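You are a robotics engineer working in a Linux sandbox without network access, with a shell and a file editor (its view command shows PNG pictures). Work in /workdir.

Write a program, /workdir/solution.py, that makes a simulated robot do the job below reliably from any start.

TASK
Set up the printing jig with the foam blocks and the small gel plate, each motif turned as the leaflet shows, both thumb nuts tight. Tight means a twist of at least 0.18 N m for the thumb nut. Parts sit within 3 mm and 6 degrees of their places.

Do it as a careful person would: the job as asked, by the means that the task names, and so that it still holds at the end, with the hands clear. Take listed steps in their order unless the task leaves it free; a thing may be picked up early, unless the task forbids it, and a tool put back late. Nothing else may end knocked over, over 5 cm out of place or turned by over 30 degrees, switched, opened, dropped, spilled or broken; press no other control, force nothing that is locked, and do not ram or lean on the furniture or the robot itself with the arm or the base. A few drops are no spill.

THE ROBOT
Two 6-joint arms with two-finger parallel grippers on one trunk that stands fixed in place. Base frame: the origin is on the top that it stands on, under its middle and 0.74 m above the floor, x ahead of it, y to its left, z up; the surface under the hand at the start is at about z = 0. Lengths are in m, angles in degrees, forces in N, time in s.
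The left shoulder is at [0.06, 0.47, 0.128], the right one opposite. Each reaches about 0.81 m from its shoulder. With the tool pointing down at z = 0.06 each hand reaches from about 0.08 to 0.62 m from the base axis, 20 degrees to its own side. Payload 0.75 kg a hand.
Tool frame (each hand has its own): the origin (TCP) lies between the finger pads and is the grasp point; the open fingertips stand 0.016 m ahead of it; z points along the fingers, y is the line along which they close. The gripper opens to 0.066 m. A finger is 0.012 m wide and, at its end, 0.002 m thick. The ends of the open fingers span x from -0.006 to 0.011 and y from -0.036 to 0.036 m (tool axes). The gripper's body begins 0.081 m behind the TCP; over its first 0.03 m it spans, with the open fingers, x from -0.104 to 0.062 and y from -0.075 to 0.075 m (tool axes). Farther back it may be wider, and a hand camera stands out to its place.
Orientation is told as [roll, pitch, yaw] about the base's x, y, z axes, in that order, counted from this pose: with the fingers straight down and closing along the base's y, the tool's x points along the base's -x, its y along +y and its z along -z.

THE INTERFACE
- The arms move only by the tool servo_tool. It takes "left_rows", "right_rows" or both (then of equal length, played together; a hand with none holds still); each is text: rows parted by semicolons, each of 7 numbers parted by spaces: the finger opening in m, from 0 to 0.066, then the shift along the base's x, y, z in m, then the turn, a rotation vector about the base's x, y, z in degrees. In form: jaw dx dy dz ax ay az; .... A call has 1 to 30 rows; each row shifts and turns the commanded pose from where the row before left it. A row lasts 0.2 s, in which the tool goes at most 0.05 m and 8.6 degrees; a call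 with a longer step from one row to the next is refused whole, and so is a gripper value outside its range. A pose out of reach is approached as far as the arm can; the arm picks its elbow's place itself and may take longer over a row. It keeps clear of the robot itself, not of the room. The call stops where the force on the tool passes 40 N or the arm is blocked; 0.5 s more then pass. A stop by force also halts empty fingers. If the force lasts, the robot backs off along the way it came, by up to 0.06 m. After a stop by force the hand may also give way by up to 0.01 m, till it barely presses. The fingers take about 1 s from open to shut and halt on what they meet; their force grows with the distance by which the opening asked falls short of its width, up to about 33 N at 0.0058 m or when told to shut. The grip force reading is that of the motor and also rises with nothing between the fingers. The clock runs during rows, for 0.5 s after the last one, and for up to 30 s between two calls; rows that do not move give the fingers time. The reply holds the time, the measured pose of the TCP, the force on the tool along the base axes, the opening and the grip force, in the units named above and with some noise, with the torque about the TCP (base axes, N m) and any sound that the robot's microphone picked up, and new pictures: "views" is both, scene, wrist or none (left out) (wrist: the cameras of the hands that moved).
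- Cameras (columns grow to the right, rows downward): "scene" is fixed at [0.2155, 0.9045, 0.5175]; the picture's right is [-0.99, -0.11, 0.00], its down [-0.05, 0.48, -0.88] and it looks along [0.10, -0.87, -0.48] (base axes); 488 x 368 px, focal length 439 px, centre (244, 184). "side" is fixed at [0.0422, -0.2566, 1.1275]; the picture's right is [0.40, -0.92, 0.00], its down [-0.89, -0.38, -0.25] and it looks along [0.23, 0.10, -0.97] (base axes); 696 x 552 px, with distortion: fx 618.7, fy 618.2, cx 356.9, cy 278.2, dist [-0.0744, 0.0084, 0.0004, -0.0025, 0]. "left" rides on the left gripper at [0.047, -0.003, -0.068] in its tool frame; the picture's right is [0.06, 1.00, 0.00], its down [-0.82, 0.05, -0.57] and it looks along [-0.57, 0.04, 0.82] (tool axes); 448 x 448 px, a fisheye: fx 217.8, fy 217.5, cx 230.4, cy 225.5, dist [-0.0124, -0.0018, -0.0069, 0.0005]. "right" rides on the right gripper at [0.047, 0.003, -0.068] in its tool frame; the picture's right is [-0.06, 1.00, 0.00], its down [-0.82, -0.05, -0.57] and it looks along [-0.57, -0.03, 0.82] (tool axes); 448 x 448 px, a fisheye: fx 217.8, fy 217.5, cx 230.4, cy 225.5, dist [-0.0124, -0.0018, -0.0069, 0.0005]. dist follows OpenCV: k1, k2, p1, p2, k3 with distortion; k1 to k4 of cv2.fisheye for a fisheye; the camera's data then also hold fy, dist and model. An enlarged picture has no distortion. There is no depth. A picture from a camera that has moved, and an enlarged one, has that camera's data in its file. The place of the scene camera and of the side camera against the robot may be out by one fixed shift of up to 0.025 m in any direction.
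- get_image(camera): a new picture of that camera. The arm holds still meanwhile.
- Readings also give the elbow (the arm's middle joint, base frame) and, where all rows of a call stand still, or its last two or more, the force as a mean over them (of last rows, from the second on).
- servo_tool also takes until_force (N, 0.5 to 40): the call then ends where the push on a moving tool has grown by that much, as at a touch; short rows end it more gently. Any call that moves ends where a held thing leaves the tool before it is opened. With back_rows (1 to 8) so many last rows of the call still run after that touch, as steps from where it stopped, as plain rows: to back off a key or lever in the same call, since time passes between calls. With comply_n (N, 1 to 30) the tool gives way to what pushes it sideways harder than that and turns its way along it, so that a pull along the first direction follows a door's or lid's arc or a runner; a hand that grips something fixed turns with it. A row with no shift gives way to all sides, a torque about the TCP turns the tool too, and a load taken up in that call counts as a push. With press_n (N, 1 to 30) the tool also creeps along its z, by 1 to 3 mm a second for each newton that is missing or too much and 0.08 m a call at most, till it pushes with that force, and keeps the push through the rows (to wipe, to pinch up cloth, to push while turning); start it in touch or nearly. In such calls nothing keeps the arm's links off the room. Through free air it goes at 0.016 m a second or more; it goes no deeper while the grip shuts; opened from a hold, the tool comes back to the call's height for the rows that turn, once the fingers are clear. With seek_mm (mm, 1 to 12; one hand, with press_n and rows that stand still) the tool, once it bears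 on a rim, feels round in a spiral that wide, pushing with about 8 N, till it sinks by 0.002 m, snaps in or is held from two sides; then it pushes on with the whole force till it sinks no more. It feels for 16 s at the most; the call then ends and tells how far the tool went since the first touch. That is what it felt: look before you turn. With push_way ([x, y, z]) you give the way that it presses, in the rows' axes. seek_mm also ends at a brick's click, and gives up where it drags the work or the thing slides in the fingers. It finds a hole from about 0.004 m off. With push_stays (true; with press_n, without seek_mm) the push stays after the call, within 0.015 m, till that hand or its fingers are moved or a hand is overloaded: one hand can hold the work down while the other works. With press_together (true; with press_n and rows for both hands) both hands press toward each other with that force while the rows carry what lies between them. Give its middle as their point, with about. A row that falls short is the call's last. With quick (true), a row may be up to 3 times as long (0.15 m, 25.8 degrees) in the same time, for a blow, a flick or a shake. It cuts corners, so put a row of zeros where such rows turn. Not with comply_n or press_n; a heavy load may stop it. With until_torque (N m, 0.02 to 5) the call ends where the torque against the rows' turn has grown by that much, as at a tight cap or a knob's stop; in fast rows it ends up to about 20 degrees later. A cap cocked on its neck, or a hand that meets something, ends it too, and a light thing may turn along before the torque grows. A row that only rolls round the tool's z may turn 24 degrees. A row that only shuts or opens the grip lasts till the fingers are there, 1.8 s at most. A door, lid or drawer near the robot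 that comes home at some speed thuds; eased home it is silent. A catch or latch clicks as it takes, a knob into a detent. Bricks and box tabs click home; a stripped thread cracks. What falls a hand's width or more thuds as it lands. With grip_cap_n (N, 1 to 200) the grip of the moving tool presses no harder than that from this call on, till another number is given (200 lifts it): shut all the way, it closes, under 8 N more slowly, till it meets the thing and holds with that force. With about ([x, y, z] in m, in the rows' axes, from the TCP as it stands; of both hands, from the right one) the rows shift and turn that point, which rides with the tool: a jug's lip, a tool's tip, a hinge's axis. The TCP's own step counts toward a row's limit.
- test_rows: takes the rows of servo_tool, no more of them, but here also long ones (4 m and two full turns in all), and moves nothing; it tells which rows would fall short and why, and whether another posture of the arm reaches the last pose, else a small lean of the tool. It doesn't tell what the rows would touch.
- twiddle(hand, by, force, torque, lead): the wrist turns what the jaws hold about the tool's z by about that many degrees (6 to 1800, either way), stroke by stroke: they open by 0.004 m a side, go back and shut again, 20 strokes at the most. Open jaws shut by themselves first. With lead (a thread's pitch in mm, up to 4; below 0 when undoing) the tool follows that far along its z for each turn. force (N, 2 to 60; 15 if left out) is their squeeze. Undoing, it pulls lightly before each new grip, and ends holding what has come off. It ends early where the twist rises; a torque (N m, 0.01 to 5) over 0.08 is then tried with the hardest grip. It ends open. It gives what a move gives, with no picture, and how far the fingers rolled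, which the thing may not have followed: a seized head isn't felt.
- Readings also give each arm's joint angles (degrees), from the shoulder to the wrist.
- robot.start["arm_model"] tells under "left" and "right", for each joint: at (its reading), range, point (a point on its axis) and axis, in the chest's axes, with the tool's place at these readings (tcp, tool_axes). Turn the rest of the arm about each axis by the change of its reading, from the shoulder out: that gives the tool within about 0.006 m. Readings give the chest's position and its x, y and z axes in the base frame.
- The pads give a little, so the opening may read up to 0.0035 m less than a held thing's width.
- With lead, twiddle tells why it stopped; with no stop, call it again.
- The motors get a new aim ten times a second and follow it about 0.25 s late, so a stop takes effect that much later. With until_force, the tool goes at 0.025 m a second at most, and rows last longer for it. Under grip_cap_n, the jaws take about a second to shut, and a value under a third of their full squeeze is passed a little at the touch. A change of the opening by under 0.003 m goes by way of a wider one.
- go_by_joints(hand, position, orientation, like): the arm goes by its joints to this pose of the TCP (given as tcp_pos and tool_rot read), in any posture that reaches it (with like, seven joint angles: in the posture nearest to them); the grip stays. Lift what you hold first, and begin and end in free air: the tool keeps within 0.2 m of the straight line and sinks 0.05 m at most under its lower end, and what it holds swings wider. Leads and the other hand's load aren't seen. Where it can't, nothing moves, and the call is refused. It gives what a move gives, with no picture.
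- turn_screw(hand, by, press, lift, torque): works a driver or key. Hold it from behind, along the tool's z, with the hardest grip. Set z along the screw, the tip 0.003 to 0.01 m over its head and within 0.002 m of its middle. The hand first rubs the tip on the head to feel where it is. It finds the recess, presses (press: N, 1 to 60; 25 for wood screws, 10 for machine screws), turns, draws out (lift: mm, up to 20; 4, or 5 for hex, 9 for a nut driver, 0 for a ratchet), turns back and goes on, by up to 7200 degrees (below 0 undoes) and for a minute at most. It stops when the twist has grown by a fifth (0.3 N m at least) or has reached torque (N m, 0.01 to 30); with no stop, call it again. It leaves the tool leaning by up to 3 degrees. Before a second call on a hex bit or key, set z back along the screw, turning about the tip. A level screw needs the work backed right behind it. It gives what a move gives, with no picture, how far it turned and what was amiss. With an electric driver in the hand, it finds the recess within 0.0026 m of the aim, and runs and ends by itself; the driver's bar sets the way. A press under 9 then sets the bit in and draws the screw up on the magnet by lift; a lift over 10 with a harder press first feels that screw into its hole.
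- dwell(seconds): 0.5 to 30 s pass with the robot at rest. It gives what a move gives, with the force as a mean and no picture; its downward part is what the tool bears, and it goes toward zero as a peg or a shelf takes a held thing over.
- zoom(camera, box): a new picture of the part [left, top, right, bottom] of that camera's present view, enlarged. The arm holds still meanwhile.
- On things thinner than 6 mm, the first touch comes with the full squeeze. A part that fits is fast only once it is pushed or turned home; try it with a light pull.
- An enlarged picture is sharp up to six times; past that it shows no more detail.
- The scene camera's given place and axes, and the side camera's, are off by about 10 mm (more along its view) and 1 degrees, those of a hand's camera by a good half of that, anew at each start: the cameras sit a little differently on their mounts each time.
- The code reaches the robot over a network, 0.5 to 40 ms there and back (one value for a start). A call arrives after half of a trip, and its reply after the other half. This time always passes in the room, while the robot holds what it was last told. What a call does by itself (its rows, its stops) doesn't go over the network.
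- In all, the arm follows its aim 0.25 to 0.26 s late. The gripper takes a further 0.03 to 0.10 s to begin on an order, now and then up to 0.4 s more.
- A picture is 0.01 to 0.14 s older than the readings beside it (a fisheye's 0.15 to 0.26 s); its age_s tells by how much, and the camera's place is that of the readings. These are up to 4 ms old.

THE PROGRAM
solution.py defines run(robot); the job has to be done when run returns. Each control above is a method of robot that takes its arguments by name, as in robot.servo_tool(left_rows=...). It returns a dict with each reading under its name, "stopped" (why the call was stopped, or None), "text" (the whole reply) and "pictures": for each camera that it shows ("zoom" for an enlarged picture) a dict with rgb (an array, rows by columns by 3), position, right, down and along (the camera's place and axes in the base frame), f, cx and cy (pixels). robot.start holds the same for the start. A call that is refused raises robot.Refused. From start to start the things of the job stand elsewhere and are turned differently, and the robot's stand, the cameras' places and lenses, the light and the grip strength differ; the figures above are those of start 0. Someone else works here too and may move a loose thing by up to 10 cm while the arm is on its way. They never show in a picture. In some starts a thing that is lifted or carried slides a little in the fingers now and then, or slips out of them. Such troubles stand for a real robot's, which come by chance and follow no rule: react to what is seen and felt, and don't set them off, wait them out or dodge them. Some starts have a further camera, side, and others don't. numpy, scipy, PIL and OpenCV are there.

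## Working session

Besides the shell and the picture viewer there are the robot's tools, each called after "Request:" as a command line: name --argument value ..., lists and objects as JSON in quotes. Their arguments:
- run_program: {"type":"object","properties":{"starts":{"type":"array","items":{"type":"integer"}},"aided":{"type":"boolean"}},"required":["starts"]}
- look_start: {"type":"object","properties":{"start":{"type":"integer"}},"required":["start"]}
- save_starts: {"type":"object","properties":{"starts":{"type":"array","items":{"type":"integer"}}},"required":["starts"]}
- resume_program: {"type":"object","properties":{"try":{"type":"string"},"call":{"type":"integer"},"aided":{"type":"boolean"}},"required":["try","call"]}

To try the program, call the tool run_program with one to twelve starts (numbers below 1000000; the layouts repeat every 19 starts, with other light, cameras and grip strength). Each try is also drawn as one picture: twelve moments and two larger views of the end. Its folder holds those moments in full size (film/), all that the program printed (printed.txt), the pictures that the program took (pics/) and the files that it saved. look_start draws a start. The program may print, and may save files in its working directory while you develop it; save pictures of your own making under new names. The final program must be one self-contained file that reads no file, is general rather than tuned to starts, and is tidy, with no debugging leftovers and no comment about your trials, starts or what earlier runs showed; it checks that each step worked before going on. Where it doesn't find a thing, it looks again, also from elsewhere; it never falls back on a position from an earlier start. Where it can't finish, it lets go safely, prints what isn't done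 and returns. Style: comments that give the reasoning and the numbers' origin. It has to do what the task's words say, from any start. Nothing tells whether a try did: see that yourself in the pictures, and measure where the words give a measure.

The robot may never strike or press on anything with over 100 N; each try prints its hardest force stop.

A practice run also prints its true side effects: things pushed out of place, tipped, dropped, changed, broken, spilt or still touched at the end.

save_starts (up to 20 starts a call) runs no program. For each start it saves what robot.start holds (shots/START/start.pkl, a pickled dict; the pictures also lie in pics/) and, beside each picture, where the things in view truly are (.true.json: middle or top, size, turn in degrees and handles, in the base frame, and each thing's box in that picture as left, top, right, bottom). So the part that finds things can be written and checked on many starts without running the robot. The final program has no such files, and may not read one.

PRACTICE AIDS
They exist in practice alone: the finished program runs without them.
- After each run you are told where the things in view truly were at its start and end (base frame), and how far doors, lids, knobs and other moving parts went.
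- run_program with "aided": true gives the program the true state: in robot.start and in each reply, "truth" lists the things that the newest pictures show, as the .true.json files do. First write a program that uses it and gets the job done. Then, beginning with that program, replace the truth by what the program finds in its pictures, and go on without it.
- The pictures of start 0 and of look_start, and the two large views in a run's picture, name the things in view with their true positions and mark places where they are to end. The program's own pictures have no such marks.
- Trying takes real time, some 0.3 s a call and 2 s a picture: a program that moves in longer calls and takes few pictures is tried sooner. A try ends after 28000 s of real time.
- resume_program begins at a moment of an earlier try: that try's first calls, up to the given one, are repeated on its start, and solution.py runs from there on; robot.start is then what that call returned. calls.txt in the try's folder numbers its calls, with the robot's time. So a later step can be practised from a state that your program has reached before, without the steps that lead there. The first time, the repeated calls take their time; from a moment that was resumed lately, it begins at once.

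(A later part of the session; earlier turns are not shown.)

View /workdir/dev/s.png

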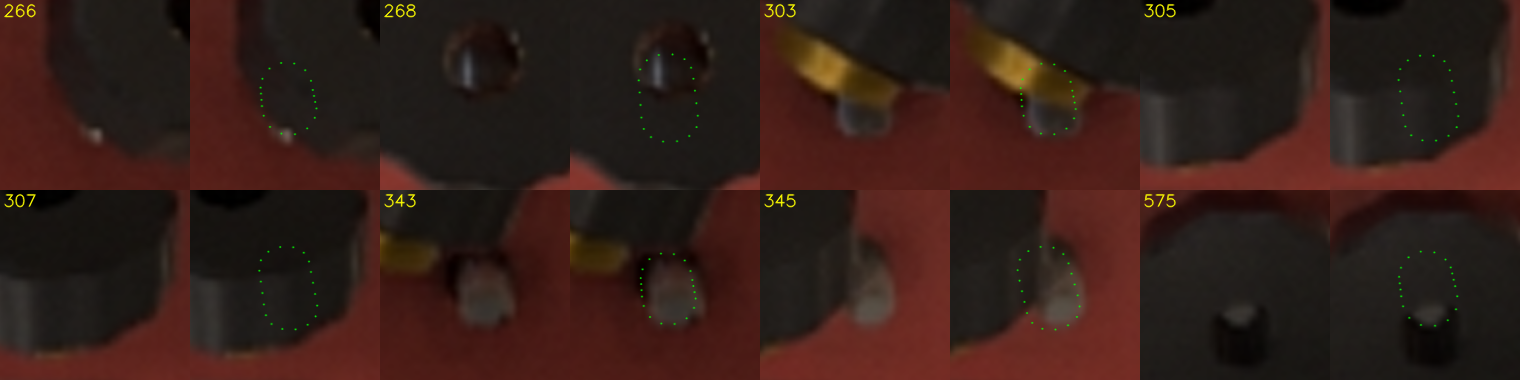

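```bash
cd /workdir && ls && wc -l src/*.py && cat src/10_geom.py src/15_setback.py src/20_shapes.py
```

```text
build.py
dev
log.sh
pics
res.sh
runs
shots
solution.py
src
src_old_025
start0
   88 src/10_geom.py
    4 src/15_setback.py
  180 src/20_shapes.py
  227 src/30_vision.py
  213 src/40_arm.py
  116 src/50_parts.py
   34 src/55_calib.py
  109 src/60_scene.py
  159 src/65_plan.py
  229 src/70_moves.py
  267 src/75_fitting.py
   19 src/90_main.py
 1645 total
import copy
from itertools import islice

import cv2
import numpy as np
from scipy.optimize import least_squares
from scipy.spatial.transform import Rotation

MM = 1e-3
DEG = np.pi / 180
UP = np.array([0.0, 0.0, 1.0])


# ---------------------------------------------------------------- rigid motions

def pose(R=None, p=(0, 0, 0)):
    T = np.eye(4)
    if R is not None:
        T[:3, :3] = R
    T[:3, 3] = p
    return T


def shift(x=0.0, y=0.0, z=0.0):
    return pose(None, (x, y, z))


def rx(a):
    c, s = np.cos(a), np.sin(a)
    return np.array([[1, 0, 0], [0, c, -s], [0, s, c]])


def ry(a):
    c, s = np.cos(a), np.sin(a)
    return np.array([[c, 0, s], [0, 1, 0], [-s, 0, c]])


def rz(a):
    c, s = np.cos(a), np.sin(a)
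    return np.array([[c, -s, 0], [s, c, 0], [0, 0, 1]])


def inv(T):
    R = T[:3, :3].T
    return pose(R, -R @ T[:3, 3])


def apply(T, P):
    return np.asarray(P) @ T[:3, :3].T + T[:3, 3]


def rotvec(R):
    return Rotation.from_matrix(R).as_rotvec()


def twist(x):
    """The motion with rotation vector x[:3] and shift x[3:]."""
    return pose(cv2.Rodrigues(np.asarray(x[:3], float))[0], x[3:6])


def untwist(T):
    return np.r_[rotvec(T[:3, :3]), T[:3, 3]]


def blend(A, B, s):
    """The pose at share s of the straight way from A to B."""
    return A @ twist(s * untwist(inv(A) @ B))


def yaw_of(T):
    return np.arctan2(T[1, 0], T[0, 0])


def tilt_of(T):
    return np.arccos(np.clip(T[2, 2], -1, 1))


def flat(x, y, z, yaw):
    return pose(rz(yaw), (x, y, z))


def wrap(a, period=2 * np.pi):
    return (a + period / 2) % period - period / 2


def unit(v):
    return v / (np.linalg.norm(v, axis=-1, keepdims=True) + 1e-12)



class Setback(Exception):
    """A step didn't work out; the caller looks again and tries anew."""

# ---------------------------------------------------------------- the parts
# Sizes are in mm, measured once from close pictures of the parts. Each part's frame has z up.
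# The jig's has its origin in the middle of its top face, x to the small pocket, y to the studs.

def rectangle(x0, x1, y0, y1):
    return [(x0, y0), (x1, y0), (x1, y1), (x0, y1)]


def circle(x, y, r, n=24):
    return [(x + r * np.cos(a), y + r * np.sin(a)) for a in np.arange(n) * 2 * np.pi / n]


def mirrored(half):
    """A whole outline from its right half, which runs upward and begins and ends on x = 0."""
    return half + [(-x, y) for x, y in half[-2:0:-1]]


def turned(outline):
    """An outline turned a quarter turn clockwise."""
    return [(y, -x) for x, y in outline]


class Prism:
    """An upright prism, or a hole of that form, as the edges that a camera would see of it.

    Without creases only its silhouette counts; radius is the rounding of its edges. cue names a
    quality of colour (see View.cue) that is greater inside the outline, or outside it if reverse."""

    def __init__(self, corners, bottom, top, step, cue=None, reverse=False, hole=False, creases=False,
                 foot=True, uprights=False, radius=0.0):
        self.corners = np.array(corners, float) * MM
        self.cue, self.sense = cue, -1 if reverse else 1
        self.bottom, self.top, self.radius = bottom * MM, top * MM, radius * MM
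        self.hole, self.creases, self.foot, self.uprights = hole, creases, foot, uprights
        sides = np.roll(self.corners, -1, 0) - self.corners
        counts = np.maximum(1, np.round(np.linalg.norm(sides, axis=1) / (step * MM))).astype(int)
        self.side = np.repeat(np.arange(len(sides)), counts)
        share = np.concatenate([(np.arange(n) + 0.5) / n for n in counts])
        self.xy = self.corners[self.side] + share[:, None] * sides[self.side]
        self.along = np.c_[unit(sides), np.zeros(len(sides))]
        self.normal = np.cross(self.along, UP) * (-1 if hole else 1)
        n = max(2, round((top - bottom) / step))
        self.levels = self.bottom + (self.top - self.bottom) * (np.arange(n) + 0.5) / n

    def moved(self, by):
        new = copy.copy(self)
        new.corners, new.xy = self.corners + by[:2], self.xy + by[:2]
        new.bottom, new.top, new.levels = self.bottom + by[2], self.top + by[2], self.levels + by[2]
        return new

    def edges(self, eye):
        """Points on the edges seen from eye, the edges' directions, and directions out of the outline."""
        facing = ((eye[:2] - self.corners) * self.normal[:, :2]).sum(1) > 0
        rows = []
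        for z, way, cap_seen in ((self.top, 1, eye[2] > self.top), (self.bottom, -1, eye[2] < self.bottom)):
            use = ((facing | cap_seen) if self.creases else (facing != cap_seen))[self.side]
            P = np.c_[self.xy, np.full(len(self.xy), z)]
            if way < 0:
                use &= self.foot
                if self.hole:  # the floor's edge shows only through the opening
                    at_rim = P + (eye - P) * (self.top - z) / max(eye[2] - z, MM)
                    use &= ((at_rim[:, :2] > self.corners.min(0)) & (at_rim[:, :2] < self.corners.max(0))).all(1)
            rows.append(np.c_[P, self.along[self.side], self.normal[self.side] + way * UP][use])
        if self.uprights:
            for i in np.flatnonzero(facing != np.roll(facing, 1)):
                out = self.normal[i] + self.normal[i - 1]
                rows.append([np.r_[self.corners[i], z, UP, out] for z in self.levels])
        P, D, out = np.split(np.vstack(rows), 3, axis=1)
        if self.radius:
            across = unit(np.cross(D, eye - P))
            P = P + self.radius * (across * np.sign((across * out).sum(1, keepdims=True)) - out)
        return P, D, out * (-1 if self.hole else 1)


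class Shape:
    """A part: prisms for its edges, and boxes (x0, x1, y0, y1, z0, z1) for its bulk."""

    def __init__(self, prisms, boxes, clear=False):
        self.prisms, self.cues, self.clear = prisms, [(p.cue, p.sense) for p in prisms], clear
        self.boxes = np.array(boxes, float).reshape(-1, 3, 2) * MM
        self.low, self.high = self.boxes[:, :, 0].min(0), self.boxes[:, :, 1].max(0)

    def joined(self, other, at):
        return Shape(self.prisms + [p.moved(at) for p in other.prisms],
                     np.vstack([self.boxes, other.boxes + at[:, None]]) / MM)

    def edges(self, eye):
        """As Prism.edges, for all that the part doesn't hide itself, with each point's prism."""
        found = [p.edges(eye) for p in self.prisms]
        P, D, out = (np.vstack(a) for a in zip(*found))
        owner = np.repeat(np.arange(len(found)), [len(f[0]) for f in found])
        keep = self.clear | ~self.hides(P, eye, -1.2 * MM)
        return P[keep], D[keep], out[keep], owner[keep]

    def hides(self, P, eye, grown):
        """Which of the points this part, grown by so much, hides from eye (all in its frame)."""
        ray = (eye - P)[:, None]
        ray = np.where(np.abs(ray) < 1e-9, 1e-9, ray)
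        a = (self.boxes[:, :, 0] - grown - P[:, None]) / ray
        b = (self.boxes[:, :, 1] + grown - P[:, None]) / ray
        enter, leave = np.minimum(a, b).max(2), np.maximum(a, b).min(2)
        return ((enter < leave) & (leave > 0) & (enter < 1)).any(1)

    def distance(self, P):
        """Distance of points (in its frame) from the part; negative inside it."""
        d = np.maximum(self.boxes[:, :, 0] - P[:, None], P[:, None] - self.boxes[:, :, 1])
        return (np.linalg.norm(np.maximum(d, 0), axis=2) + np.minimum(d.max(2), 0)).min(1)

    def points(self, step=12 * MM):
        """A grid of points over the part's boxes."""
        return np.vstack([grid(box, step) for box in self.boxes])


def grid(box, step):
    axes = [np.linspace(a, b, int(np.ceil((b - a) / step)) + 1) for a, b in box]
    return np.stack(np.meshgrid(*axes), -1).reshape(-1, 3)


BOARD_Z = 6 * MM             # the work board's top over the table
JIG_Z = BOARD_Z + 22 * MM    # the jig's top
BIG = (-94.8, 1.75, -71.35, 49.4)
SMALL = (30.15, 86.85, -71.35, 49.4)
STUDS = ((-80, 72), (80, 72))
STUD_TOP = 16 * MM
PLATE = 8 * MM               # the frame's thickness

JIG = Shape(
    [Prism(rectangle(-110, 110, -91, 91), -15, 0, 6, creases=True)]
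    + [Prism(rectangle(*p), -9, 0, 4, hole=True, creases=True) for p in (BIG, SMALL)],
    [(-110, 110, -91, 91, -22, -9), (-110, 110, -91, BIG[2], -9, 0), (-110, 110, BIG[3], 91, -9, 0),
     (-110, BIG[0], -91, 91, -9, 0), (BIG[1], SMALL[0], -91, 91, -9, 0), (SMALL[1], 110, -91, 91, -9, 0)]
    + [(x - 3, x + 3, y - 3, y + 3, 0, 16) for x, y in STUDS])
JIG_OUTLINE = Shape([Prism(rectangle(-110, 110, -91, 91), -15, 0, 6, 'wood')], [(-110, 110, -91, 91, -15, 0)])

# The frame's origin is in the middle of its plate's top face; its windows are 2 mm wider than the pockets.
WINDOWS = ((-97.0, 3.6, -73.5, 51.4), (28.0, 88.9, -73.5, 51.4))
FRAME_BOXES = [(-110, 110, -91, -73.5, -8, 0), (-110, 110, 51.4, 91, -8, 0), (-110, -97, -91, 91, -8, 0),
               (3.6, 28, -91, 91, -8, 0), (88.9, 110, -91, 91, -8, 0), (-35, 35, 63, 77, 0, 18)]
FRAME = Shape(
    [Prism(rectangle(-110, 110, -91, 91), -8, 0, 5, creases=True),
     Prism(rectangle(-35, 35, 63, 77), 0, 18, 4, 'frame', reverse=True, radius=0.5)]
    + [Prism(rectangle(*w), -8, 0, 5, hole=True, creases=True) for w in WINDOWS]
    + [Prism(circle(x, y, 3.55, 10), -8, 0, 4, hole=True, creases=True, foot=False) for x, y in STUDS], FRAME_BOXES)
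FRAME_OUTLINE = Shape(
    [Prism(rectangle(-110, 110, -91, 91), -8, 0, 6, 'frame')]
    + [Prism(rectangle(*w), -8, 0, 6, 'frame', reverse=True, hole=True) for w in WINDOWS], FRAME_BOXES)

# The motifs, upright as on the leaflet: black on house and boat, else white.
# A block's origin is in the middle of its coloured sheet.
MOTIFS = {
    'heart': [mirrored([(0, -14.3), (12.8, 0.4), (14.0, 2.6), (14.3, 4.9), (13.2, 9.0), (11.4, 10.7), (9.5, 11.9),
                        (6.8, 12.2), (4.1, 11.5), (1.2, 9.1), (0, 6.9)])],
    'tree': [mirrored([(0, -15.1), (3.1, -15.1), (3.1, -9.1), (14.1, -9.1), (5.2, 2.0), (9.2, 2.0), (0, 15.2)])],
    'house': [mirrored([(0, -4.1), (2.7, -4.1), (2.7, -14.2), (10.3, -14.2), (10.3, 1.1), (15.2, 1.1), (0, 15.2)])],
    'fish': [turned(mirrored([(0, -15.2), (9.1, -15.2), (2.6, -7.1), (6.9, -2.3), (8.1, 0.7), (8.6, 4.9), (8.0, 7.7),
                              (6.5, 10.9), (4.1, 13.6), (0, 16.1)]))],
    'moon': [turned(mirrored([(0, -12.5), (4.7, -11.7), (8.8, -9.7), (11.6, -6.8), (13.5, -3.8), (14.5, 0), (14.6, 3.9),
                              (13.8, 6.8), (12.0, 10.5), (10.4, 6.3), (8.7, 3.3), (5.1, 0.3), (0, -0.8)]))],
    'boat': [[(-9.2, -13.8), (9.2, -13.8), (15.1, -5.9), (-15.1, -5.9)], [(-8.0, -3.9), (11.0, -3.9), (-8.0, 15.1)]],
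}
BLOCKS = {name: Shape([Prism(rectangle(-19.4, 19.4, -19.4, 19.4), -1.8, 0, 2.5, name)]
                      + [Prism(m, 0, 2, 2.5, 'dark', reverse=name not in ('house', 'boat')) for m in motif],
                      [(-20, 20, -20, 20, -20, 0)])
          for name, motif in MOTIFS.items()}

# The bar's origin is in the middle of its top; the gel plate's is on its green carrier, under the clear gel.
BAR = Shape([Prism(rectangle(-7.55, 7.55, -59, 59), -20, 0, 2.5, 'soot', uprights=True, radius=1.5)],
            [(-8, 8, -59, 59, -20, 0)])
GEL = Shape([Prism(rectangle(-27.7, 27.7, -60, 60), -13, 0, 3, 'gel', uprights=True, radius=1.4),
             Prism(rectangle(-27.1, 27.1, -60.2, 60.2), 0, 8.4, 3, foot=False, radius=4.6)],
            [(-28, 28, -60, 60, -13, 8.5)], clear=True)

# The nut's origin is in the middle of its knob's top; the brass collar is below the knob.
NUTS = ('nut', 'other nut')
NUT = Shape([Prism(circle(0, 0, 12.6), -10, 0, 2.5, 'soot', uprights=True),
             Prism(circle(0, 0, 3.2, 12), -16, 0, 2.5, hole=True, creases=True, foot=False),
             Prism(circle(0, 0, 6.5, 16), -16, -10, 2.5, 'brass', uprights=True)],
            [(-12, 12, -7, 7, -10, 0), (-7, 7, -12, 12, -10, 0), (-10, 10, -10, 10, -10, 0), (-5, 5, -5, 5, -16, -10)])
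```

```bash
cd /workdir && cat src/30_vision.py
```

```text
# ---------------------------------------------------------------- seeing

# The parts' colours as chroma (see View): measured against the white board, so that light and cast drop out.
COLOURS = {
    'heart': (.13, -.13, 0), 'tree': (-.12, .16, -.05), 'house': (.16, .08, -.23), 'fish': (-.19, -.03, .22),
    'moon': (-.02, -.12, .15), 'boat': (.24, -.03, -.21), 'wood': (.07, 0, -.07), 'frame': (.18, -.09, -.09),
    'brass': (.14, .04, -.18),
}
GREEN = np.float32([0, 1, 0.14]) / 0.018  # 1 on the gel plate; 0 on the board and on the bluish table

# Corners of one finger in the tool frame, y counted outward from its pad (mm, from the hand's own pictures).
FINGER = np.array([(8.8, 1.7, 13.7), (19, 24.9, -38.4), (8.4, -0.3, 13.2), (-0.9, -0.2, 13.9), (-26.8, 7, -56),
                   (24.4, 25.8, -44.5), (24.3, 26.3, -57.7), (-18.7, 7.7, -72.5), (20.1, 5, -41.6)]) * MM
CARRIAGE = np.array([(x, y, z) for x in (-24, 25) for y in (14, 75) for z in (-41, -75)]) * MM


def both_fingers(P, opening):
    return [(P + (0, opening / 2, 0)) * (1, side, 1) for side in (-1, 1)]


class Fingers:
    """The three edges of each finger that always stand out against the background, as a shape to be fitted."""
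    cues = [('black', 1)]

    def __init__(self, opening):
        rows = []
        for corners, side in zip(both_fingers(FINGER, opening), (-1, 1)):
            for a, b, shares, out in ((0, 1, np.linspace(.04, .85, 20), (0, side, 0)),
                                      (2, 3, np.linspace(.2, .8, 6), (0, -side, 1)),
                                      (3, 4, np.linspace(.04, .9, 20), (0, -side, 0))):
                line = corners[b] - corners[a]
                rows += [np.r_[corners[a] + s * line, unit(line), out] for s in shares]
        self.lines = np.split(np.array(rows), 3, axis=1)

    def edges(self, eye):
        return (*self.lines, np.zeros(len(self.lines[0]), int))


class View:
    """One picture of a hand's camera, whose pose is eye. white is the board's colour in that camera."""

    def __init__(self, picture, eye, white):
        self.rgb, self.eye = picture['rgb'], eye
        self.focal = np.array([picture['f'], picture.get('fy', picture['f'])])
        self.centre = np.array([picture['cx'], picture['cy']]) - 0.5  # OpenCV counts from the first pixel's middle
        self.fisheye = picture['dist'] if picture.get('model') == 'fisheye' else None
        self.clear = np.zeros(self.rgb.shape[:2], np.uint8)
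        self.clear[3:-3, 3:-3] = 1
        if self.fisheye is not None:  # outside the lens's circle it is black, and the gripper's body fills its foot
            down, across = (np.indices(self.clear.shape).T - self.centre[::-1]).T / self.focal[0]
            self.clear[(np.hypot(across, down) > 1.02) | (down > 0.68)] = 0
        # The square root evens out the contrast of edges between light and shade.
        self.tone = cv2.GaussianBlur(np.sqrt(self.rgb.astype(np.float32) / 255), (0, 0), 0.6)
        balanced = self.tone ** 2 / np.float32(white)
        balanced /= max(np.percentile(balanced.min(2)[self.clear > 0], 90), 0.05)
        self.light = balanced.mean(2)
        self.chroma = (balanced - self.light[..., None]) / (3 * self.light[..., None] + 0.15)
        self.cues = {}

    def project(self, P):
        """The pixels of points given in the camera's frame."""
        xy, z = P[..., :2], P[..., 2:]
        if self.fisheye is None:
            return self.focal * xy / np.maximum(z, MM) + self.centre
        r = np.linalg.norm(xy, axis=-1, keepdims=True) + 1e-12
        angle = np.minimum(np.arctan2(r, z), 1.45)  # the lens's polynomial holds no farther
        return self.focal * xy / r * angle * np.polyval([*self.fisheye[::-1], 1], angle ** 2) + self.centre

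    def pixels(self, P):
        return self.project(apply(inv(self.eye), P))

    @staticmethod
    def sample(image, uv, how=cv2.INTER_CUBIC):
        return cv2.remap(image, np.clip(uv, -9, 9999).astype(np.float32), None, how)

    def shows(self, uv):
        column, row = np.moveaxis(np.clip(np.round(uv), 0, np.array(self.clear.shape[::-1]) - 1).astype(int), -1, 0)
        return self.clear[row, column] > 0

    def cover(self, corners, margin):
        """Leave out the part of the picture that a convex body with these corners takes up."""
        between = np.linspace(corners[:, None], corners[None], 6).reshape(-1, 3)
        hull = cv2.convexHull(np.clip(self.pixels(between), -5000, 5000).round().astype(np.int32))
        cv2.fillConvexPoly(self.clear, hull, 0)
        cv2.polylines(self.clear, [hull], True, 0, 2 * margin + 1)

    def cue(self, name):
        """A picture that is about 1 greater on a thing of this colour than on the board."""
        if name not in self.cues:
            if name in COLOURS:
                colour = np.float32(COLOURS[name])
                self.cues[name] = self.chroma @ (colour / (colour @ colour))
            elif name == 'gel':
                self.cues[name] = 0.6 * np.minimum(self.chroma @ GREEN, 1)
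            elif name == 'soot':  # dark and colourless, unlike wood in a shadow
                self.cues[name] = -np.maximum(self.light / 0.6, np.linalg.norm(self.chroma, axis=2) / 0.16).clip(0, 1.2)
            elif name == 'black':  # blind to edges between things that are both lighter than the gripper
                self.cues[name] = -2 * np.minimum(self.tone.max(2), 0.6)
            else:
                self.cues[name] = -2 * self.tone.mean(2)
        return self.cues[name]

    def edges_near(self, shape, T, reach, others):
        """For each point on the edges that the shape at T would show: how it moves across its edge in the
        picture with a small twist of the shape, and the places and weights of the picture's edges within reach."""
        to_camera = inv(self.eye) @ T
        P, D, out, owner = shape.edges(inv(to_camera)[:3, 3])
        keep = self.shows(self.project(apply(to_camera, P)))
        for other, place in others:
            if keep.any():
                keep[keep] = ~other.hides(apply(inv(place) @ T, P[keep]), (inv(place) @ self.eye)[:3, 3], MM)
        steps = np.arange(-reach - 1, reach + 1.01, 0.5)
        if not keep.any():
            return np.zeros((0, 6)), np.zeros((0, len(steps) - 4)), np.zeros((0, len(steps) - 4))
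        P, D, out, owner = P[keep], D[keep], out[keep], owner[keep]
        uv = self.project(apply(to_camera, P))
        slope = np.stack([self.project(apply(to_camera, P + 1e-5 * e)) - uv for e in np.eye(3)], 2) / 1e-5
        along = unit(np.einsum('nij,nj->ni', slope, D))
        normal = along[:, ::-1] * (-1, 1)
        normal *= np.where(np.einsum('ni,nij,nj->n', normal, slope, out) < 0, -1, 1)[:, None]
        pull = np.einsum('ni,nij->nj', normal, slope)
        line = uv[:, None] + steps[:, None] * normal[:, None]
        profile = sum(self.sample(self.tone, line + k * along[:, None]) for k in (-1.2, 0, 1.2)) / 3
        rise = np.linalg.norm(profile[:, 2:] - profile[:, :-2], axis=2)
        before, here, after = rise[:, :-2], rise[:, 1:-1], rise[:, 2:]
        places = steps[2:-2] + 0.5 * np.clip(0.5 * (before - after) / (before - 2 * here + after - 1e-9), -1, 1)
        weights = ((here > before) & (here >= after) & (here > 0.012)) * np.minimum(here / 0.06, 1)
        weights *= self.shows(line[:, 2:-2])
        for i, (name, sense) in enumerate(shape.cues):
            mine = owner == i
            if name and mine.any():
                cue = sum(self.sample(self.cue(name), line[mine] + k * along[mine, None], cv2.INTER_LINEAR)
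                          for k in (-1.2, 1.2)) / 2
                weights[mine] *= np.clip(sense * (cue[:, :-4] - cue[:, 4:]) / 0.15, 0.03, 1)
        return np.c_[np.cross(P, pull), pull], places, weights


class Fit:
    """A shape's pose, with the number of its edge points in view and the share of them that the picture bears out."""

    def __init__(self, T, seen, share):
        self.T, self.seen, self.share = T, seen, share
        self.merit = seen * (share - 0.4)  # edges that aren't there count against a fit


def spread(tilt, turn, sideways, height):
    """How far a pose may be off (degrees and mm), as standard deviations of a twist."""
    return np.array([tilt * DEG, tilt * DEG, turn * DEG, sideways * MM, sideways * MM, height * MM])


def fit(view, shape, expected, doubt, width, others=(), start=None):
    """Move a shape from where it is expected till its edges lie on the picture's.

    Each edge point is drawn to the picture's edges within about width pixels; that width then narrows."""
    T = expected if start is None else start
    for width in [width * 0.6 ** k for k in range(9) if width * 0.6 ** k > 0.8] + [0.7, 0.6]:
        J, places, weights = view.edges_near(shape, T, np.ceil(3 * width), others)
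        moved, x = untwist(inv(expected) @ T), np.zeros(6)
        noise = max(2 * width, 1.5) ** 2  # neighbouring points err alike, so each counts for less than it seems
        for _ in range(4):
            near = weights * np.exp(-0.5 * ((places - (J @ x)[:, None]) / width) ** 2)
            total = near.sum(1)
            trust = total / (total + 0.15) / noise
            aim = (near * places).sum(1) / (total + 1e-9)
            x = np.linalg.solve(J.T @ (J * trust[:, None]) + np.diag(doubt ** -2.0),
                                J.T @ (trust * aim) - moved / doubt ** 2)
        T = T @ twist(x)
    return Fit(T, len(J), (total / (total + 0.15)).mean() if len(J) else 0.0)


def fit_around(view, shape, expected, doubt, width, others=(), tries=8):
    """The best of several fits that start scattered by the doubt, as one alone may stick on wrong edges."""
    scatter = np.random.RandomState(0).randn(tries, 6) * doubt * 0.7
    scatter[0] = 0
    return max((fit(view, shape, expected, doubt, width, others, expected @ twist(x)) for x in scatter),
               key=lambda f: f.merit)


def likeness(view, name):
    """A picture that runs from -1 to 1 with how much each pixel looks like a thing of this colour."""
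    if name not in COLOURS:  # the dark parts and the gel have little colour
        measure = cv2.blur(view.chroma @ GREEN, (3, 3)) / 0.3 - 1.6 if name == 'gel' else -np.log(view.light / 0.42 + 0.01) / 0.5
        return np.clip(np.minimum(measure, (0.1 - np.linalg.norm(view.chroma, axis=2)) / 0.02), -1, 1)
    colour = np.float32(COLOURS[name])
    along = view.cue(name)
    aside = np.linalg.norm(view.chroma - along[..., None] * colour, axis=2) / np.linalg.norm(colour)
    return np.clip(np.minimum((along - 0.5) / 0.2, (0.4 * along - aside) / 0.12), -1, 1)


def ground_grid(area, z, cell):
    x, y = np.meshgrid(np.arange(area[0], area[1], cell), np.arange(area[2], area[3], cell))
    return np.stack([x, y, np.full_like(x, z)], -1)


def match(view, evidence, marks, area, z, cell, yaws, count):
    """Flat poses at height z, with scores up to 1, where the evidence, seen from above, agrees with a pattern.

    marks are the pattern's outlines (mm), each with the evidence due in it; later ones cover earlier ones."""
    radius = int(max(np.linalg.norm(outline, axis=1).max() for outline, _ in marks) * MM / cell) + 1
    ground = ground_grid(np.add(area, np.array([-1, 1, -1, 1]) * radius * cell), z, cell)
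    above = view.sample((evidence * view.clear).astype(np.float32), view.pixels(ground), cv2.INTER_LINEAR)
    # Seen at a flatter angle than 30 degrees, a thing's sides hide its form.
    above *= np.linalg.norm(ground - view.eye[:3, 3], axis=2) < 2 * (view.eye[2, 3] - z)
    patterns = []
    for yaw in yaws:
        pattern = np.zeros((2 * radius + 1,) * 2, np.float32)
        for outline, due in marks:
            corners = np.array(outline) @ rz(yaw)[:2, :2].T * MM / cell + radius
            cv2.fillPoly(pattern, [np.round(corners * 16).astype(np.int32)], due, shift=4)
        # Both signs weigh the same, so that an even patch scores nothing.
        patterns.append(pattern / 2 / np.where(pattern > 0, pattern[pattern > 0].sum(), -pattern[pattern < 0].sum()))
    # Only the places with enough of the colour around them are worth turning the pattern on.
    amount = cv2.boxFilter((above > 0).astype(np.float32), -1, (2 * radius,) * 2, normalize=False)
    worth = amount[radius:-radius, radius:-radius] > 0.35 * (patterns[0] > 0).sum()
    found = []
    for left, top, wide, high, _ in cv2.connectedComponentsWithStats(worth.astype(np.uint8))[2][1:]:
        patch = above[top:top + high + 2 * radius, left:left + wide + 2 * radius]
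        scores = np.array([cv2.matchTemplate(patch, pattern, cv2.TM_CCORR) for pattern in patterns])
        best, turn = scores.max(0), scores.argmax(0)
        for _ in range(count):
            row, column = np.unravel_index(best.argmax(), best.shape)
            found.append((best[row, column], pose(rz(yaws[turn[row, column]]),
                                                  ground[top + row + radius, left + column + radius])))
            cv2.circle(best, (int(column), int(row)), max(3, radius * 2 // 3), -1, -1)
    return sorted(found, key=lambda f: -f[0])[:count]
```

```bash
cd /workdir && cat src/40_arm.py src/50_parts.py
```

```text
# ---------------------------------------------------------------- the arms
# Link lengths and joint ranges are those of robot.start['arm_model']. Angles are counted as the right arm reads them.

SHOULDER = {'left': np.array([0.06, 0.47, 0.128]), 'right': np.array([0.06, -0.47, 0.128])}
UPPER_ARM, FOREARM, HAND = np.array([0.0596, 0, 0.3]), 0.3, 0.2
LOWEST = np.array([-173, -102, 15, -173, 3, -173]) * DEG  # just short of the stops, and of a straight elbow or wrist
HIGHEST = np.array([173, 68, 176, 173, 124.5, 173]) * DEG
SPARE = np.array([3, 3, 9, 3, 2.5, 5]) * DEG  # what plans leave of these ranges, for corrections
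DOWN = np.diag([-1.0, 1, -1])  # the tool's axes when it points down, at no yaw
OPEN = 0.066
# Where the cameras are meant to sit on the hands.
MOUNT = {'left': twist(np.r_[np.array([-28.09, -26.42, 83.55]) * DEG, np.array([47.04, -2.83, -68.5]) * MM]),
         'right': twist(np.r_[np.array([-26.88, -28.5, 90.13]) * DEG, np.array([47.07, 2.8, -68.45]) * MM])}


def chain(hand, q):
    """The elbow's place and the tool's pose at these joint angles."""
    R = rz(q[0]) @ ry(q[1])
    elbow = SHOULDER[hand] + R @ UPPER_ARM
    R = R @ ry(q[2])
    wrist = elbow + FOREARM * R[:, 2]
    R = R @ rz(q[3]) @ ry(q[4]) @ rz(q[5])
    return elbow, pose(R, wrist + HAND * R[:, 2])


def tool_at(hand, q):
    return chain(hand, q)[1]


def joints_at(hand, T):
    """The joint angles, elbow up, for a tool pose; for one out of reach the elbow is straight."""
    wrist = T[:3, 3] - HAND * T[:3, 2] - SHOULDER[hand]
    upper = np.linalg.norm(UPPER_ARM)
    kink = np.arctan2(UPPER_ARM[0], UPPER_ARM[2])
    bend = np.arccos(np.clip((wrist @ wrist - upper ** 2 - FOREARM ** 2) / (2 * upper * FOREARM), -1, 1))
    swing = np.arctan2(wrist[1], wrist[0])
    lean = (np.arctan2(np.hypot(wrist[0], wrist[1]), wrist[2])
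            - np.arctan2(FOREARM * np.sin(bend), upper + FOREARM * np.cos(bend)))
    M = (rz(swing) @ ry(lean + bend)).T @ T[:3, :3]
    return np.array([swing, lean - kink, bend + kink, np.arctan2(M[1, 2], M[0, 2]),
                     np.arccos(np.clip(M[2, 2], -1, 1)), np.arctan2(M[2, 1], -M[2, 0])])


def sag_and_play(hand, q):
    """By how much each joint hangs beyond its command, and by how much friction makes it trail.

    Both were fitted to the readings of free moves; they grow with the torque of the arm's weight."""
    def energy(q):
        elbow, T = chain(hand, q)
        return 9.81 * (0.775 * elbow[2] + 0.375 * apply(T, (0, 0, -HAND))[2] + 0.9 * apply(T, (-0.01, 0, -0.12))[2])
    level = energy(q)
    weight = np.array([0] + [(level - energy(q + 1e-5 * e)) / 1e-5 for e in np.eye(6)[1:5]] + [0])
    sag = weight * (0, 0.14, 0, 0.7, 0.5, 0) + (0, 0, 0.53, 0, 0, 0)
    play = np.array([0.28, 0.16 + 0.08 * abs(weight[1]), 0.33, 0.1, 0.08, 0.26])
    return sag * DEG, play * DEG


def way_between(A, B, long_way=False):
    """The way from one tool pose to another, as a function of its share. The TCP goes straight, and the
    tool turns about the vertical, so that a thing that is level in the hand at both ends stays level."""
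    x, y, z, w = Rotation.from_matrix(B[:3, :3] @ A[:3, :3].T).as_quat()
    turn = wrap(2 * np.arctan2(z, w))
    if long_way:
        turn -= np.copysign(2 * np.pi, turn)
    lean = np.r_[rotvec(rz(-turn) @ B[:3, :3] @ A[:3, :3].T), 0, 0, 0]

    def at(s):
        return pose(rz(s * turn) @ twist(s * lean)[:3, :3] @ A[:3, :3], A[:3, 3] + s * (B[:3, 3] - A[:3, 3]))
    return at, np.linalg.norm(B[:3, 3] - A[:3, 3]), np.hypot(turn, np.linalg.norm(lean))


def told_eye(picture):
    """The camera's pose as the readings have it; this dates the arm's pose to the picture."""
    axes = np.array([picture['right'], picture['down'], picture['along']]).T
    return pose(Rotation.from_matrix(axes).as_matrix(), picture['position'])


class Arm:
    """One arm with its camera. Poses are true ones: the joints' and the camera's errors are taken out."""

    def __init__(self, robot, hand):
        self.robot, self.hand = robot, hand
        self.offsets, self.mount, self.white = np.zeros(6), MOUNT[hand], np.ones(3)
        self.note(robot.start)
        self.told_mount = inv(self.tool) @ told_eye(robot.start['pictures'][hand])
        # Rows are steps of a commanded pose that is never told; it is estimated, and corrected after each free move.
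        self.command = tool_at(hand, self.q - sag_and_play(hand, self.q)[0])
        self.side, self.unsure = np.zeros(6), True
        self.jaw = float(np.clip(self.width, 0, OPEN))
        self.roll_torques = [0.09] * 3  # readings while turning nuts, begun with the wrist's usual friction

    def note(self, reply):
        R = Rotation.from_euler('xyz', reply[self.hand + '_tool_rot'], degrees=True).as_matrix() @ DOWN
        self.q = joints_at(self.hand, pose(R, reply[self.hand + '_tcp_pos']))
        self.width = reply[self.hand + '_grip_width']
        self.roll_torque = -R[:, 2] @ reply[self.hand + '_moment']  # with which the hand twists what it holds
        return reply

    @property
    def tool(self):
        return tool_at(self.hand, self.q + self.offsets)

    def reaches(self, T):
        q = joints_at(self.hand, T) - self.offsets
        return bool((q > LOWEST + SPARE).all() and (q < HIGHEST - SPARE).all())

    def way(self, A, B, pace=30 * MM):
        """Poses, one a row, that ease from A to B within the joints' ranges; None if there are none."""
        for long_way in (False, True):
            at, length, angle = way_between(A, B, long_way)
            # A row may turn 8.6 degrees; the eased middle is a quarter faster than the mean.
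            rows = int(np.ceil(1.25 * max(length / pace, angle / (7.8 * DEG))))
            speed = np.minimum(np.minimum(np.arange(1, rows + 1), np.arange(rows, 0, -1)), max(1, rows // 5))
            poses = [at(s) for s in np.cumsum(speed) / max(speed.sum(), 1)] or [B]
            q = np.array([joints_at(self.hand, T) - self.offsets for T in [A] + poses])
            low, high = np.minimum(LOWEST, q[0] - DEG), np.maximum(HIGHEST, q[0] + DEG)
            if (q > low).all() and (q < high).all() and np.abs(np.diff(q, axis=0)).max() < 30 * DEG:
                return poses
        return None

    def vantages(self, point, distance, roll, lean, tilt):
        """Poses in reach whose camera has the point in the clear part of its picture, that far beyond the TCP.

        The tool is rolled, leans sideways, and tilts outward by as near to tilt as it can (all in degrees)."""
        outward = np.arctan2(*(point - SHOULDER[self.hand])[1::-1])
        for angle in sorted(range(-40, 70, 5), key=lambda a: abs(a - tilt)):
            R = rz(outward) @ ry(-angle * DEG) @ rx(lean * DEG) @ DOWN @ rz(roll * DEG)
            T = pose(R, point - R @ (0.015, 0, distance))
            if self.reaches(T) and joints_at(self.hand, T)[2] > 34 * DEG:
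                yield T

    def play(self, commands, jaws, **options):
        """Send commanded poses and finger openings as rows."""
        rows = []
        for T, jaw in zip(commands, jaws):
            step = np.r_[T[:3, 3] - self.command[:3, 3], rotvec(T[:3, :3] @ self.command[:3, :3].T) / DEG]
            parts = int(max(np.linalg.norm(step[:3]) / 0.049, np.linalg.norm(step[3:]) / 8.5)) + 1
            rows += [' '.join(f'{v:.5f}' for v in np.r_[jaw, step / parts])] * parts
            self.command, self.jaw = T, jaw
        for first in range(0, len(rows), 30):
            reply = self.note(self.robot.servo_tool(**{self.hand + '_rows': '; '.join(rows[first:first + 30])}, **options))
            log('rows', self.hand, len(rows), self.command, self.tool, self.width, reply['stopped'])  #DBG
            [say('HEARD', line) for line in reply['text'].splitlines() if 'sound' in line or 'hear' in line]  #DBG
            if reply['stopped']:
                say('STOPPED', reply['stopped'])  #DBG
                self.lost_track()
                raise Setback(reply['stopped'])

    def lost_track(self):
        """After the robot has moved the command by itself, begin again from where the arm stands."""
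        self.command = tool_at(self.hand, self.q - sag_and_play(self.hand, self.q)[0])
        self.side, self.unsure = np.zeros(6), True

    def follow(self, poses, jaw=None, free=True, rest=1):
        """Lead the tool through the poses. Each joint's command leads by its play, the way it is to move.

        free says that the hand touches nothing at the end, so what it misses by is an error of the command."""
        commands, q = [], self.q
        for T in poses:
            before, q = q, joints_at(self.hand, T) - self.offsets
            self.side = np.clip(self.side + (q - before) / (0.1 * DEG), -1, 1)
            sag, play = sag_and_play(self.hand, q)
            commands.append(tool_at(self.hand, q - sag + play * self.side))
        commands += commands[-1:] * rest
        self.play(commands, [self.jaw if jaw is None else jaw] * len(commands))
        if free:
            # Most of a miss is the arm's tremor of about 0.8 mm, which passes; so only a part is taken as error.
            gain = 0.9 if self.unsure else 0.4
            self.command = tool_at(self.hand, joints_at(self.hand, self.command) + gain * (self.q - q))
            self.unsure = False

    def go(self, *stops, pace=30 * MM, **options):
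        """Go straight from stop to stop."""
        poses = []
        for A, B in zip((self.tool,) + stops, stops):
            way = self.way(A, B, pace)
            if way is None:
                raise Setback(f'the {self.hand} arm has no way to {np.round(B[:3, 3], 3)}')
            poses += way
        self.follow(poses, **options)

    def settle(self, T, within, point):
        """Repeat the aim till a point that rides with the tool is that close to its place."""
        for _ in range(3):
            if np.linalg.norm(apply(self.tool, point) - apply(T, point)) < within:
                break
            self.follow([T])

    def grip(self, jaw, **options):
        self.play([self.command] * 2, [jaw] * 2, **options)

    def view(self, picture):
        view = View(picture, self.tool @ self.mount, self.white)
        for part in both_fingers(FINGER, self.width) + both_fingers(CARRIAGE, self.width):
            view.cover(apply(self.tool, part), 2)
        return view

    def look(self):
        picture = self.picture = self.robot.get_image(camera=self.hand)['pictures'][self.hand]
        q0 = self.q  #DBG
        self.q = joints_at(self.hand, told_eye(picture) @ inv(self.told_mount))
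        log('drift', untwist(inv(tool_at(self.hand, q0)) @ tool_at(self.hand, self.q)))  #DBG
        log('picture', self.hand, picture, self.q, self.width, self.offsets, self.mount, self.white)  #DBG
        return self.view(picture)

    def find_mount(self, picture):
        """Find where the camera sits on the hand, from where the fingers show in its picture."""
        view = View(picture, np.eye(4), self.white)
        found = fit_around(view, Fingers(self.width), inv(MOUNT[self.hand]), spread(1, 1, 6, 6), 8, tries=16)
        self.mount = inv(found.T)
        return found.share


# ---------------------------------------------------------------- finding the parts

WORK_AREA = (0.03, 0.64, -0.66, 0.62)  # where on the table the things may lie


def halo(outline, inner, outer):
    """Marks for match: nothing of the colour in a ring round the outline. The gap is for the sides that show."""
    outline = np.array(outline, float)
    half = np.abs(outline).max(0)
    return [(outline * (1 + outer / half), -1), (outline * (1 + inner / half), 0), (outline, 1)]


def resting(shape, R):
    """The pose of a shape that lies turned by R on the plane z = 0, its middle over the origin."""
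    P = shape.points(4 * MM) @ R.T
    return pose(R, -np.r_[(P.min(0) + P.max(0))[:2] / 2, P[:, 2].min()])


class Part:
    """A loose thing. T is its last known pose, or None. It looks the same after a turn by period; postures
    are the ways to lie that a rough look can't tell apart; a fit must be borne out by the share good of its edges."""

    def __init__(self, name, shape, colour, marks, cell, period, postures=(np.eye(3),), good=0.6, outline=None):
        self.name, self.shape, self.colour, self.marks, self.cell = name, shape, colour, marks, cell * MM
        self.period, self.good, self.outline = period * DEG, good, outline
        self.postures = [shift(z=shape.low[2]) @ resting(shape, R) for R in postures]
        self.size = np.linalg.norm(marks[2][0], axis=1).max() * MM
        self.hull, self.T = shape.points(15 * MM), None
        self.least = 0.4 * len(shape.edges(np.array([0.05, 0.05, 0.2]))[0])

    def turned_like(self, T, model):
        """Of the poses in which the part looks as it does at T, the one that is turned most like model."""
        R = T[:3, :3].T @ model[:3, :3]
        turn = np.arctan2(R[1, 0] - R[0, 1], R[0, 0] + R[1, 1])
        return T @ pose(rz(round(turn / self.period) * self.period if self.period else turn))

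    def candidates(self, view, area, ground, count):
        """Flat poses on that ground where the picture has a patch of this part's colour and form."""
        steps = max(1, round(self.period * self.size / (2 * self.cell)))
        found = match(view, likeness(view, self.colour), self.marks, area, ground - self.shape.low[2], self.cell,
                      np.arange(steps) * self.period / steps, count)
        return [T for score, T in found if score > 0.25]

    def refine(self, view, T, doubt, others, tries=3):
        width = np.clip(doubt[3] * view.focal[0] / np.linalg.norm(T[:3, 3] - view.eye[:3, 3]), 1.5, 9)
        return fit_around(view, self.shape, T, doubt, width, others, tries)

    def search(self, view, area, others, grounds=(BOARD_Z,), doubt=spread(5, 4, 4, 4), count=2):
        """All fits that are to be believed in an area, the best first."""
        fits = []
        for T in [T for ground in grounds for T in self.candidates(view, area, ground, count)]:
            if any(shape is self.shape and np.linalg.norm((T - place)[:2, 3]) < 22 * MM for shape, place in others):
                continue  # that is its twin
            if self.outline:
                T = fit_around(view, self.outline, T, doubt, 8, others, 4).T
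            fits.append(max((self.refine(view, T @ posture, spread(2, 1, 2, 3) if self.outline else doubt, others,
                                         3 if len(self.postures) < 5 or posture[2, 2] > 0.9 else 1)
                             for posture in self.postures), key=lambda f: f.merit))
            log('search', self.name, fits[-1].T, fits[-1].seen, fits[-1].share)  #DBG
        return sorted((f for f in fits if f.share > self.good and f.seen > self.least), key=lambda f: -f.merit)


def make_parts():
    plate = halo(rectangle(-110, 110, -91, 91), 6, 25)
    windows = [(rectangle(*(np.array(w) + (5, -5, 5, -5))), -1) for w in WINDOWS]
    quarters = [rz(turn * DEG) for turn in (0, 90, 180, 270)]
    # A nut stands on its collar or its top, or lies on its rim, or leans on rim and collar.
    tumbles = [np.eye(3), rx(np.pi)] + [rz(turn * DEG) @ rx(tilt * DEG) for tilt in (90, 45) for turn in range(0, 360, 30)]
    parts = [Part('jig', JIG, 'wood', plate, 6, 180, quarters[::2], 0.62, JIG_OUTLINE),
             Part('frame', FRAME, 'frame', plate + windows, 5, 360, good=0.55, outline=FRAME_OUTLINE),
             Part('bar', BAR, 'dark', halo(rectangle(-8, 8, -59, 59), 12, 24), 2.5, 180),
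             Part('gel', GEL, 'gel', halo(rectangle(-28, 28, -60, 60), 9, 22), 3, 180, good=0.5)]
    parts += [Part(name, BLOCKS[name], name, halo(rectangle(-20, 20, -20, 20), 2, 9) + [(m, -1) for m in MOTIFS[name]],
                   1.5, 360, quarters) for name in BLOCKS]
    parts += [Part(name, NUT, 'dark', halo(circle(0, 0, 11), 9, 17), 2, 0, tumbles, 0.65) for name in NUTS]
    return {part.name: part for part in parts}


def board_colour(view):
    """Seen from above, most of the work area is the white board or the grey table."""
    uv = view.pixels(ground_grid((0.2, 0.47, -0.42, 0.42), BOARD_Z, 0.01))
    colours = view.sample(view.rgb, uv, cv2.INTER_LINEAR)[view.shows(uv)].astype(float) + 1
    return np.median(colours / colours.mean(1, keepdims=True), 0)


def find_board(views):
    """The middle of the board (0.54 by 0.92 m), from the step in brightness at its near and side edges."""
    cell, area = 2 * MM, (0.1, 0.46, -0.58, 0.58)
    ground = ground_grid(area, BOARD_Z, cell)
    steps = np.zeros((2,) + ground.shape[:2])
    for view in views:
        uv = view.pixels(ground)
        light = np.log(view.sample(view.light, uv, cv2.INTER_LINEAR) + 0.05)
        plain = view.shows(uv) & (light > -0.9)
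        plain &= np.linalg.norm(view.sample(view.chroma, uv, cv2.INTER_LINEAR), axis=2) < 0.06
        for k, axis in enumerate((1, 0)):
            both = np.roll(plain, 3, axis) & np.roll(plain, -3, axis)
            steps[k] += both * np.clip(np.roll(light, -3, axis) - np.roll(light, 3, axis), -0.15, 0.15)
    span = round(0.92 / cell)
    near, sides = steps[0].sum(0)[5:85], steps[1].sum(1)[5:-5]
    return np.array([area[0] + (5 + near.argmax()) * cell + 0.27,
                     area[2] + (5 + (sides[:-span] - sides[span:]).argmax()) * cell + 0.46])


def fixtures(board):
    """What stands fixed, as shapes with poses: the robot's pole and feet; and, placed from the board's middle,
    the walls on the right and behind, the two rails for the frame, and the leaflet on its stand."""
    robot = Shape([], [(-50, 50, -50, 50, 0, 70), (-25, 25, -25, 25, 0, 1100)]
                  + [(60 - r, 60 + r, y - r, y + r, 0, top) for y in (-470, 470) for r, top in ((98, 25), (55, 100))])
    walls = Shape([], [(-900, 400, -800, -600, 0, 900), (277, 400, -800, 900, 0, 900)])
    rails = Shape([], [(-172, 0, y - 6, y + 6, 0, 14) for y in (-144, -358)])
    leaflet = Shape([], [(0, 20, -210, 210, 0, 330)])
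    return [(robot, np.eye(4)), (walls, shift(*board)), (rails, shift(*board)),
            (leaflet, shift(*board) @ pose(ry(36 * DEG), (0.052, 0, BOARD_Z)))]
```

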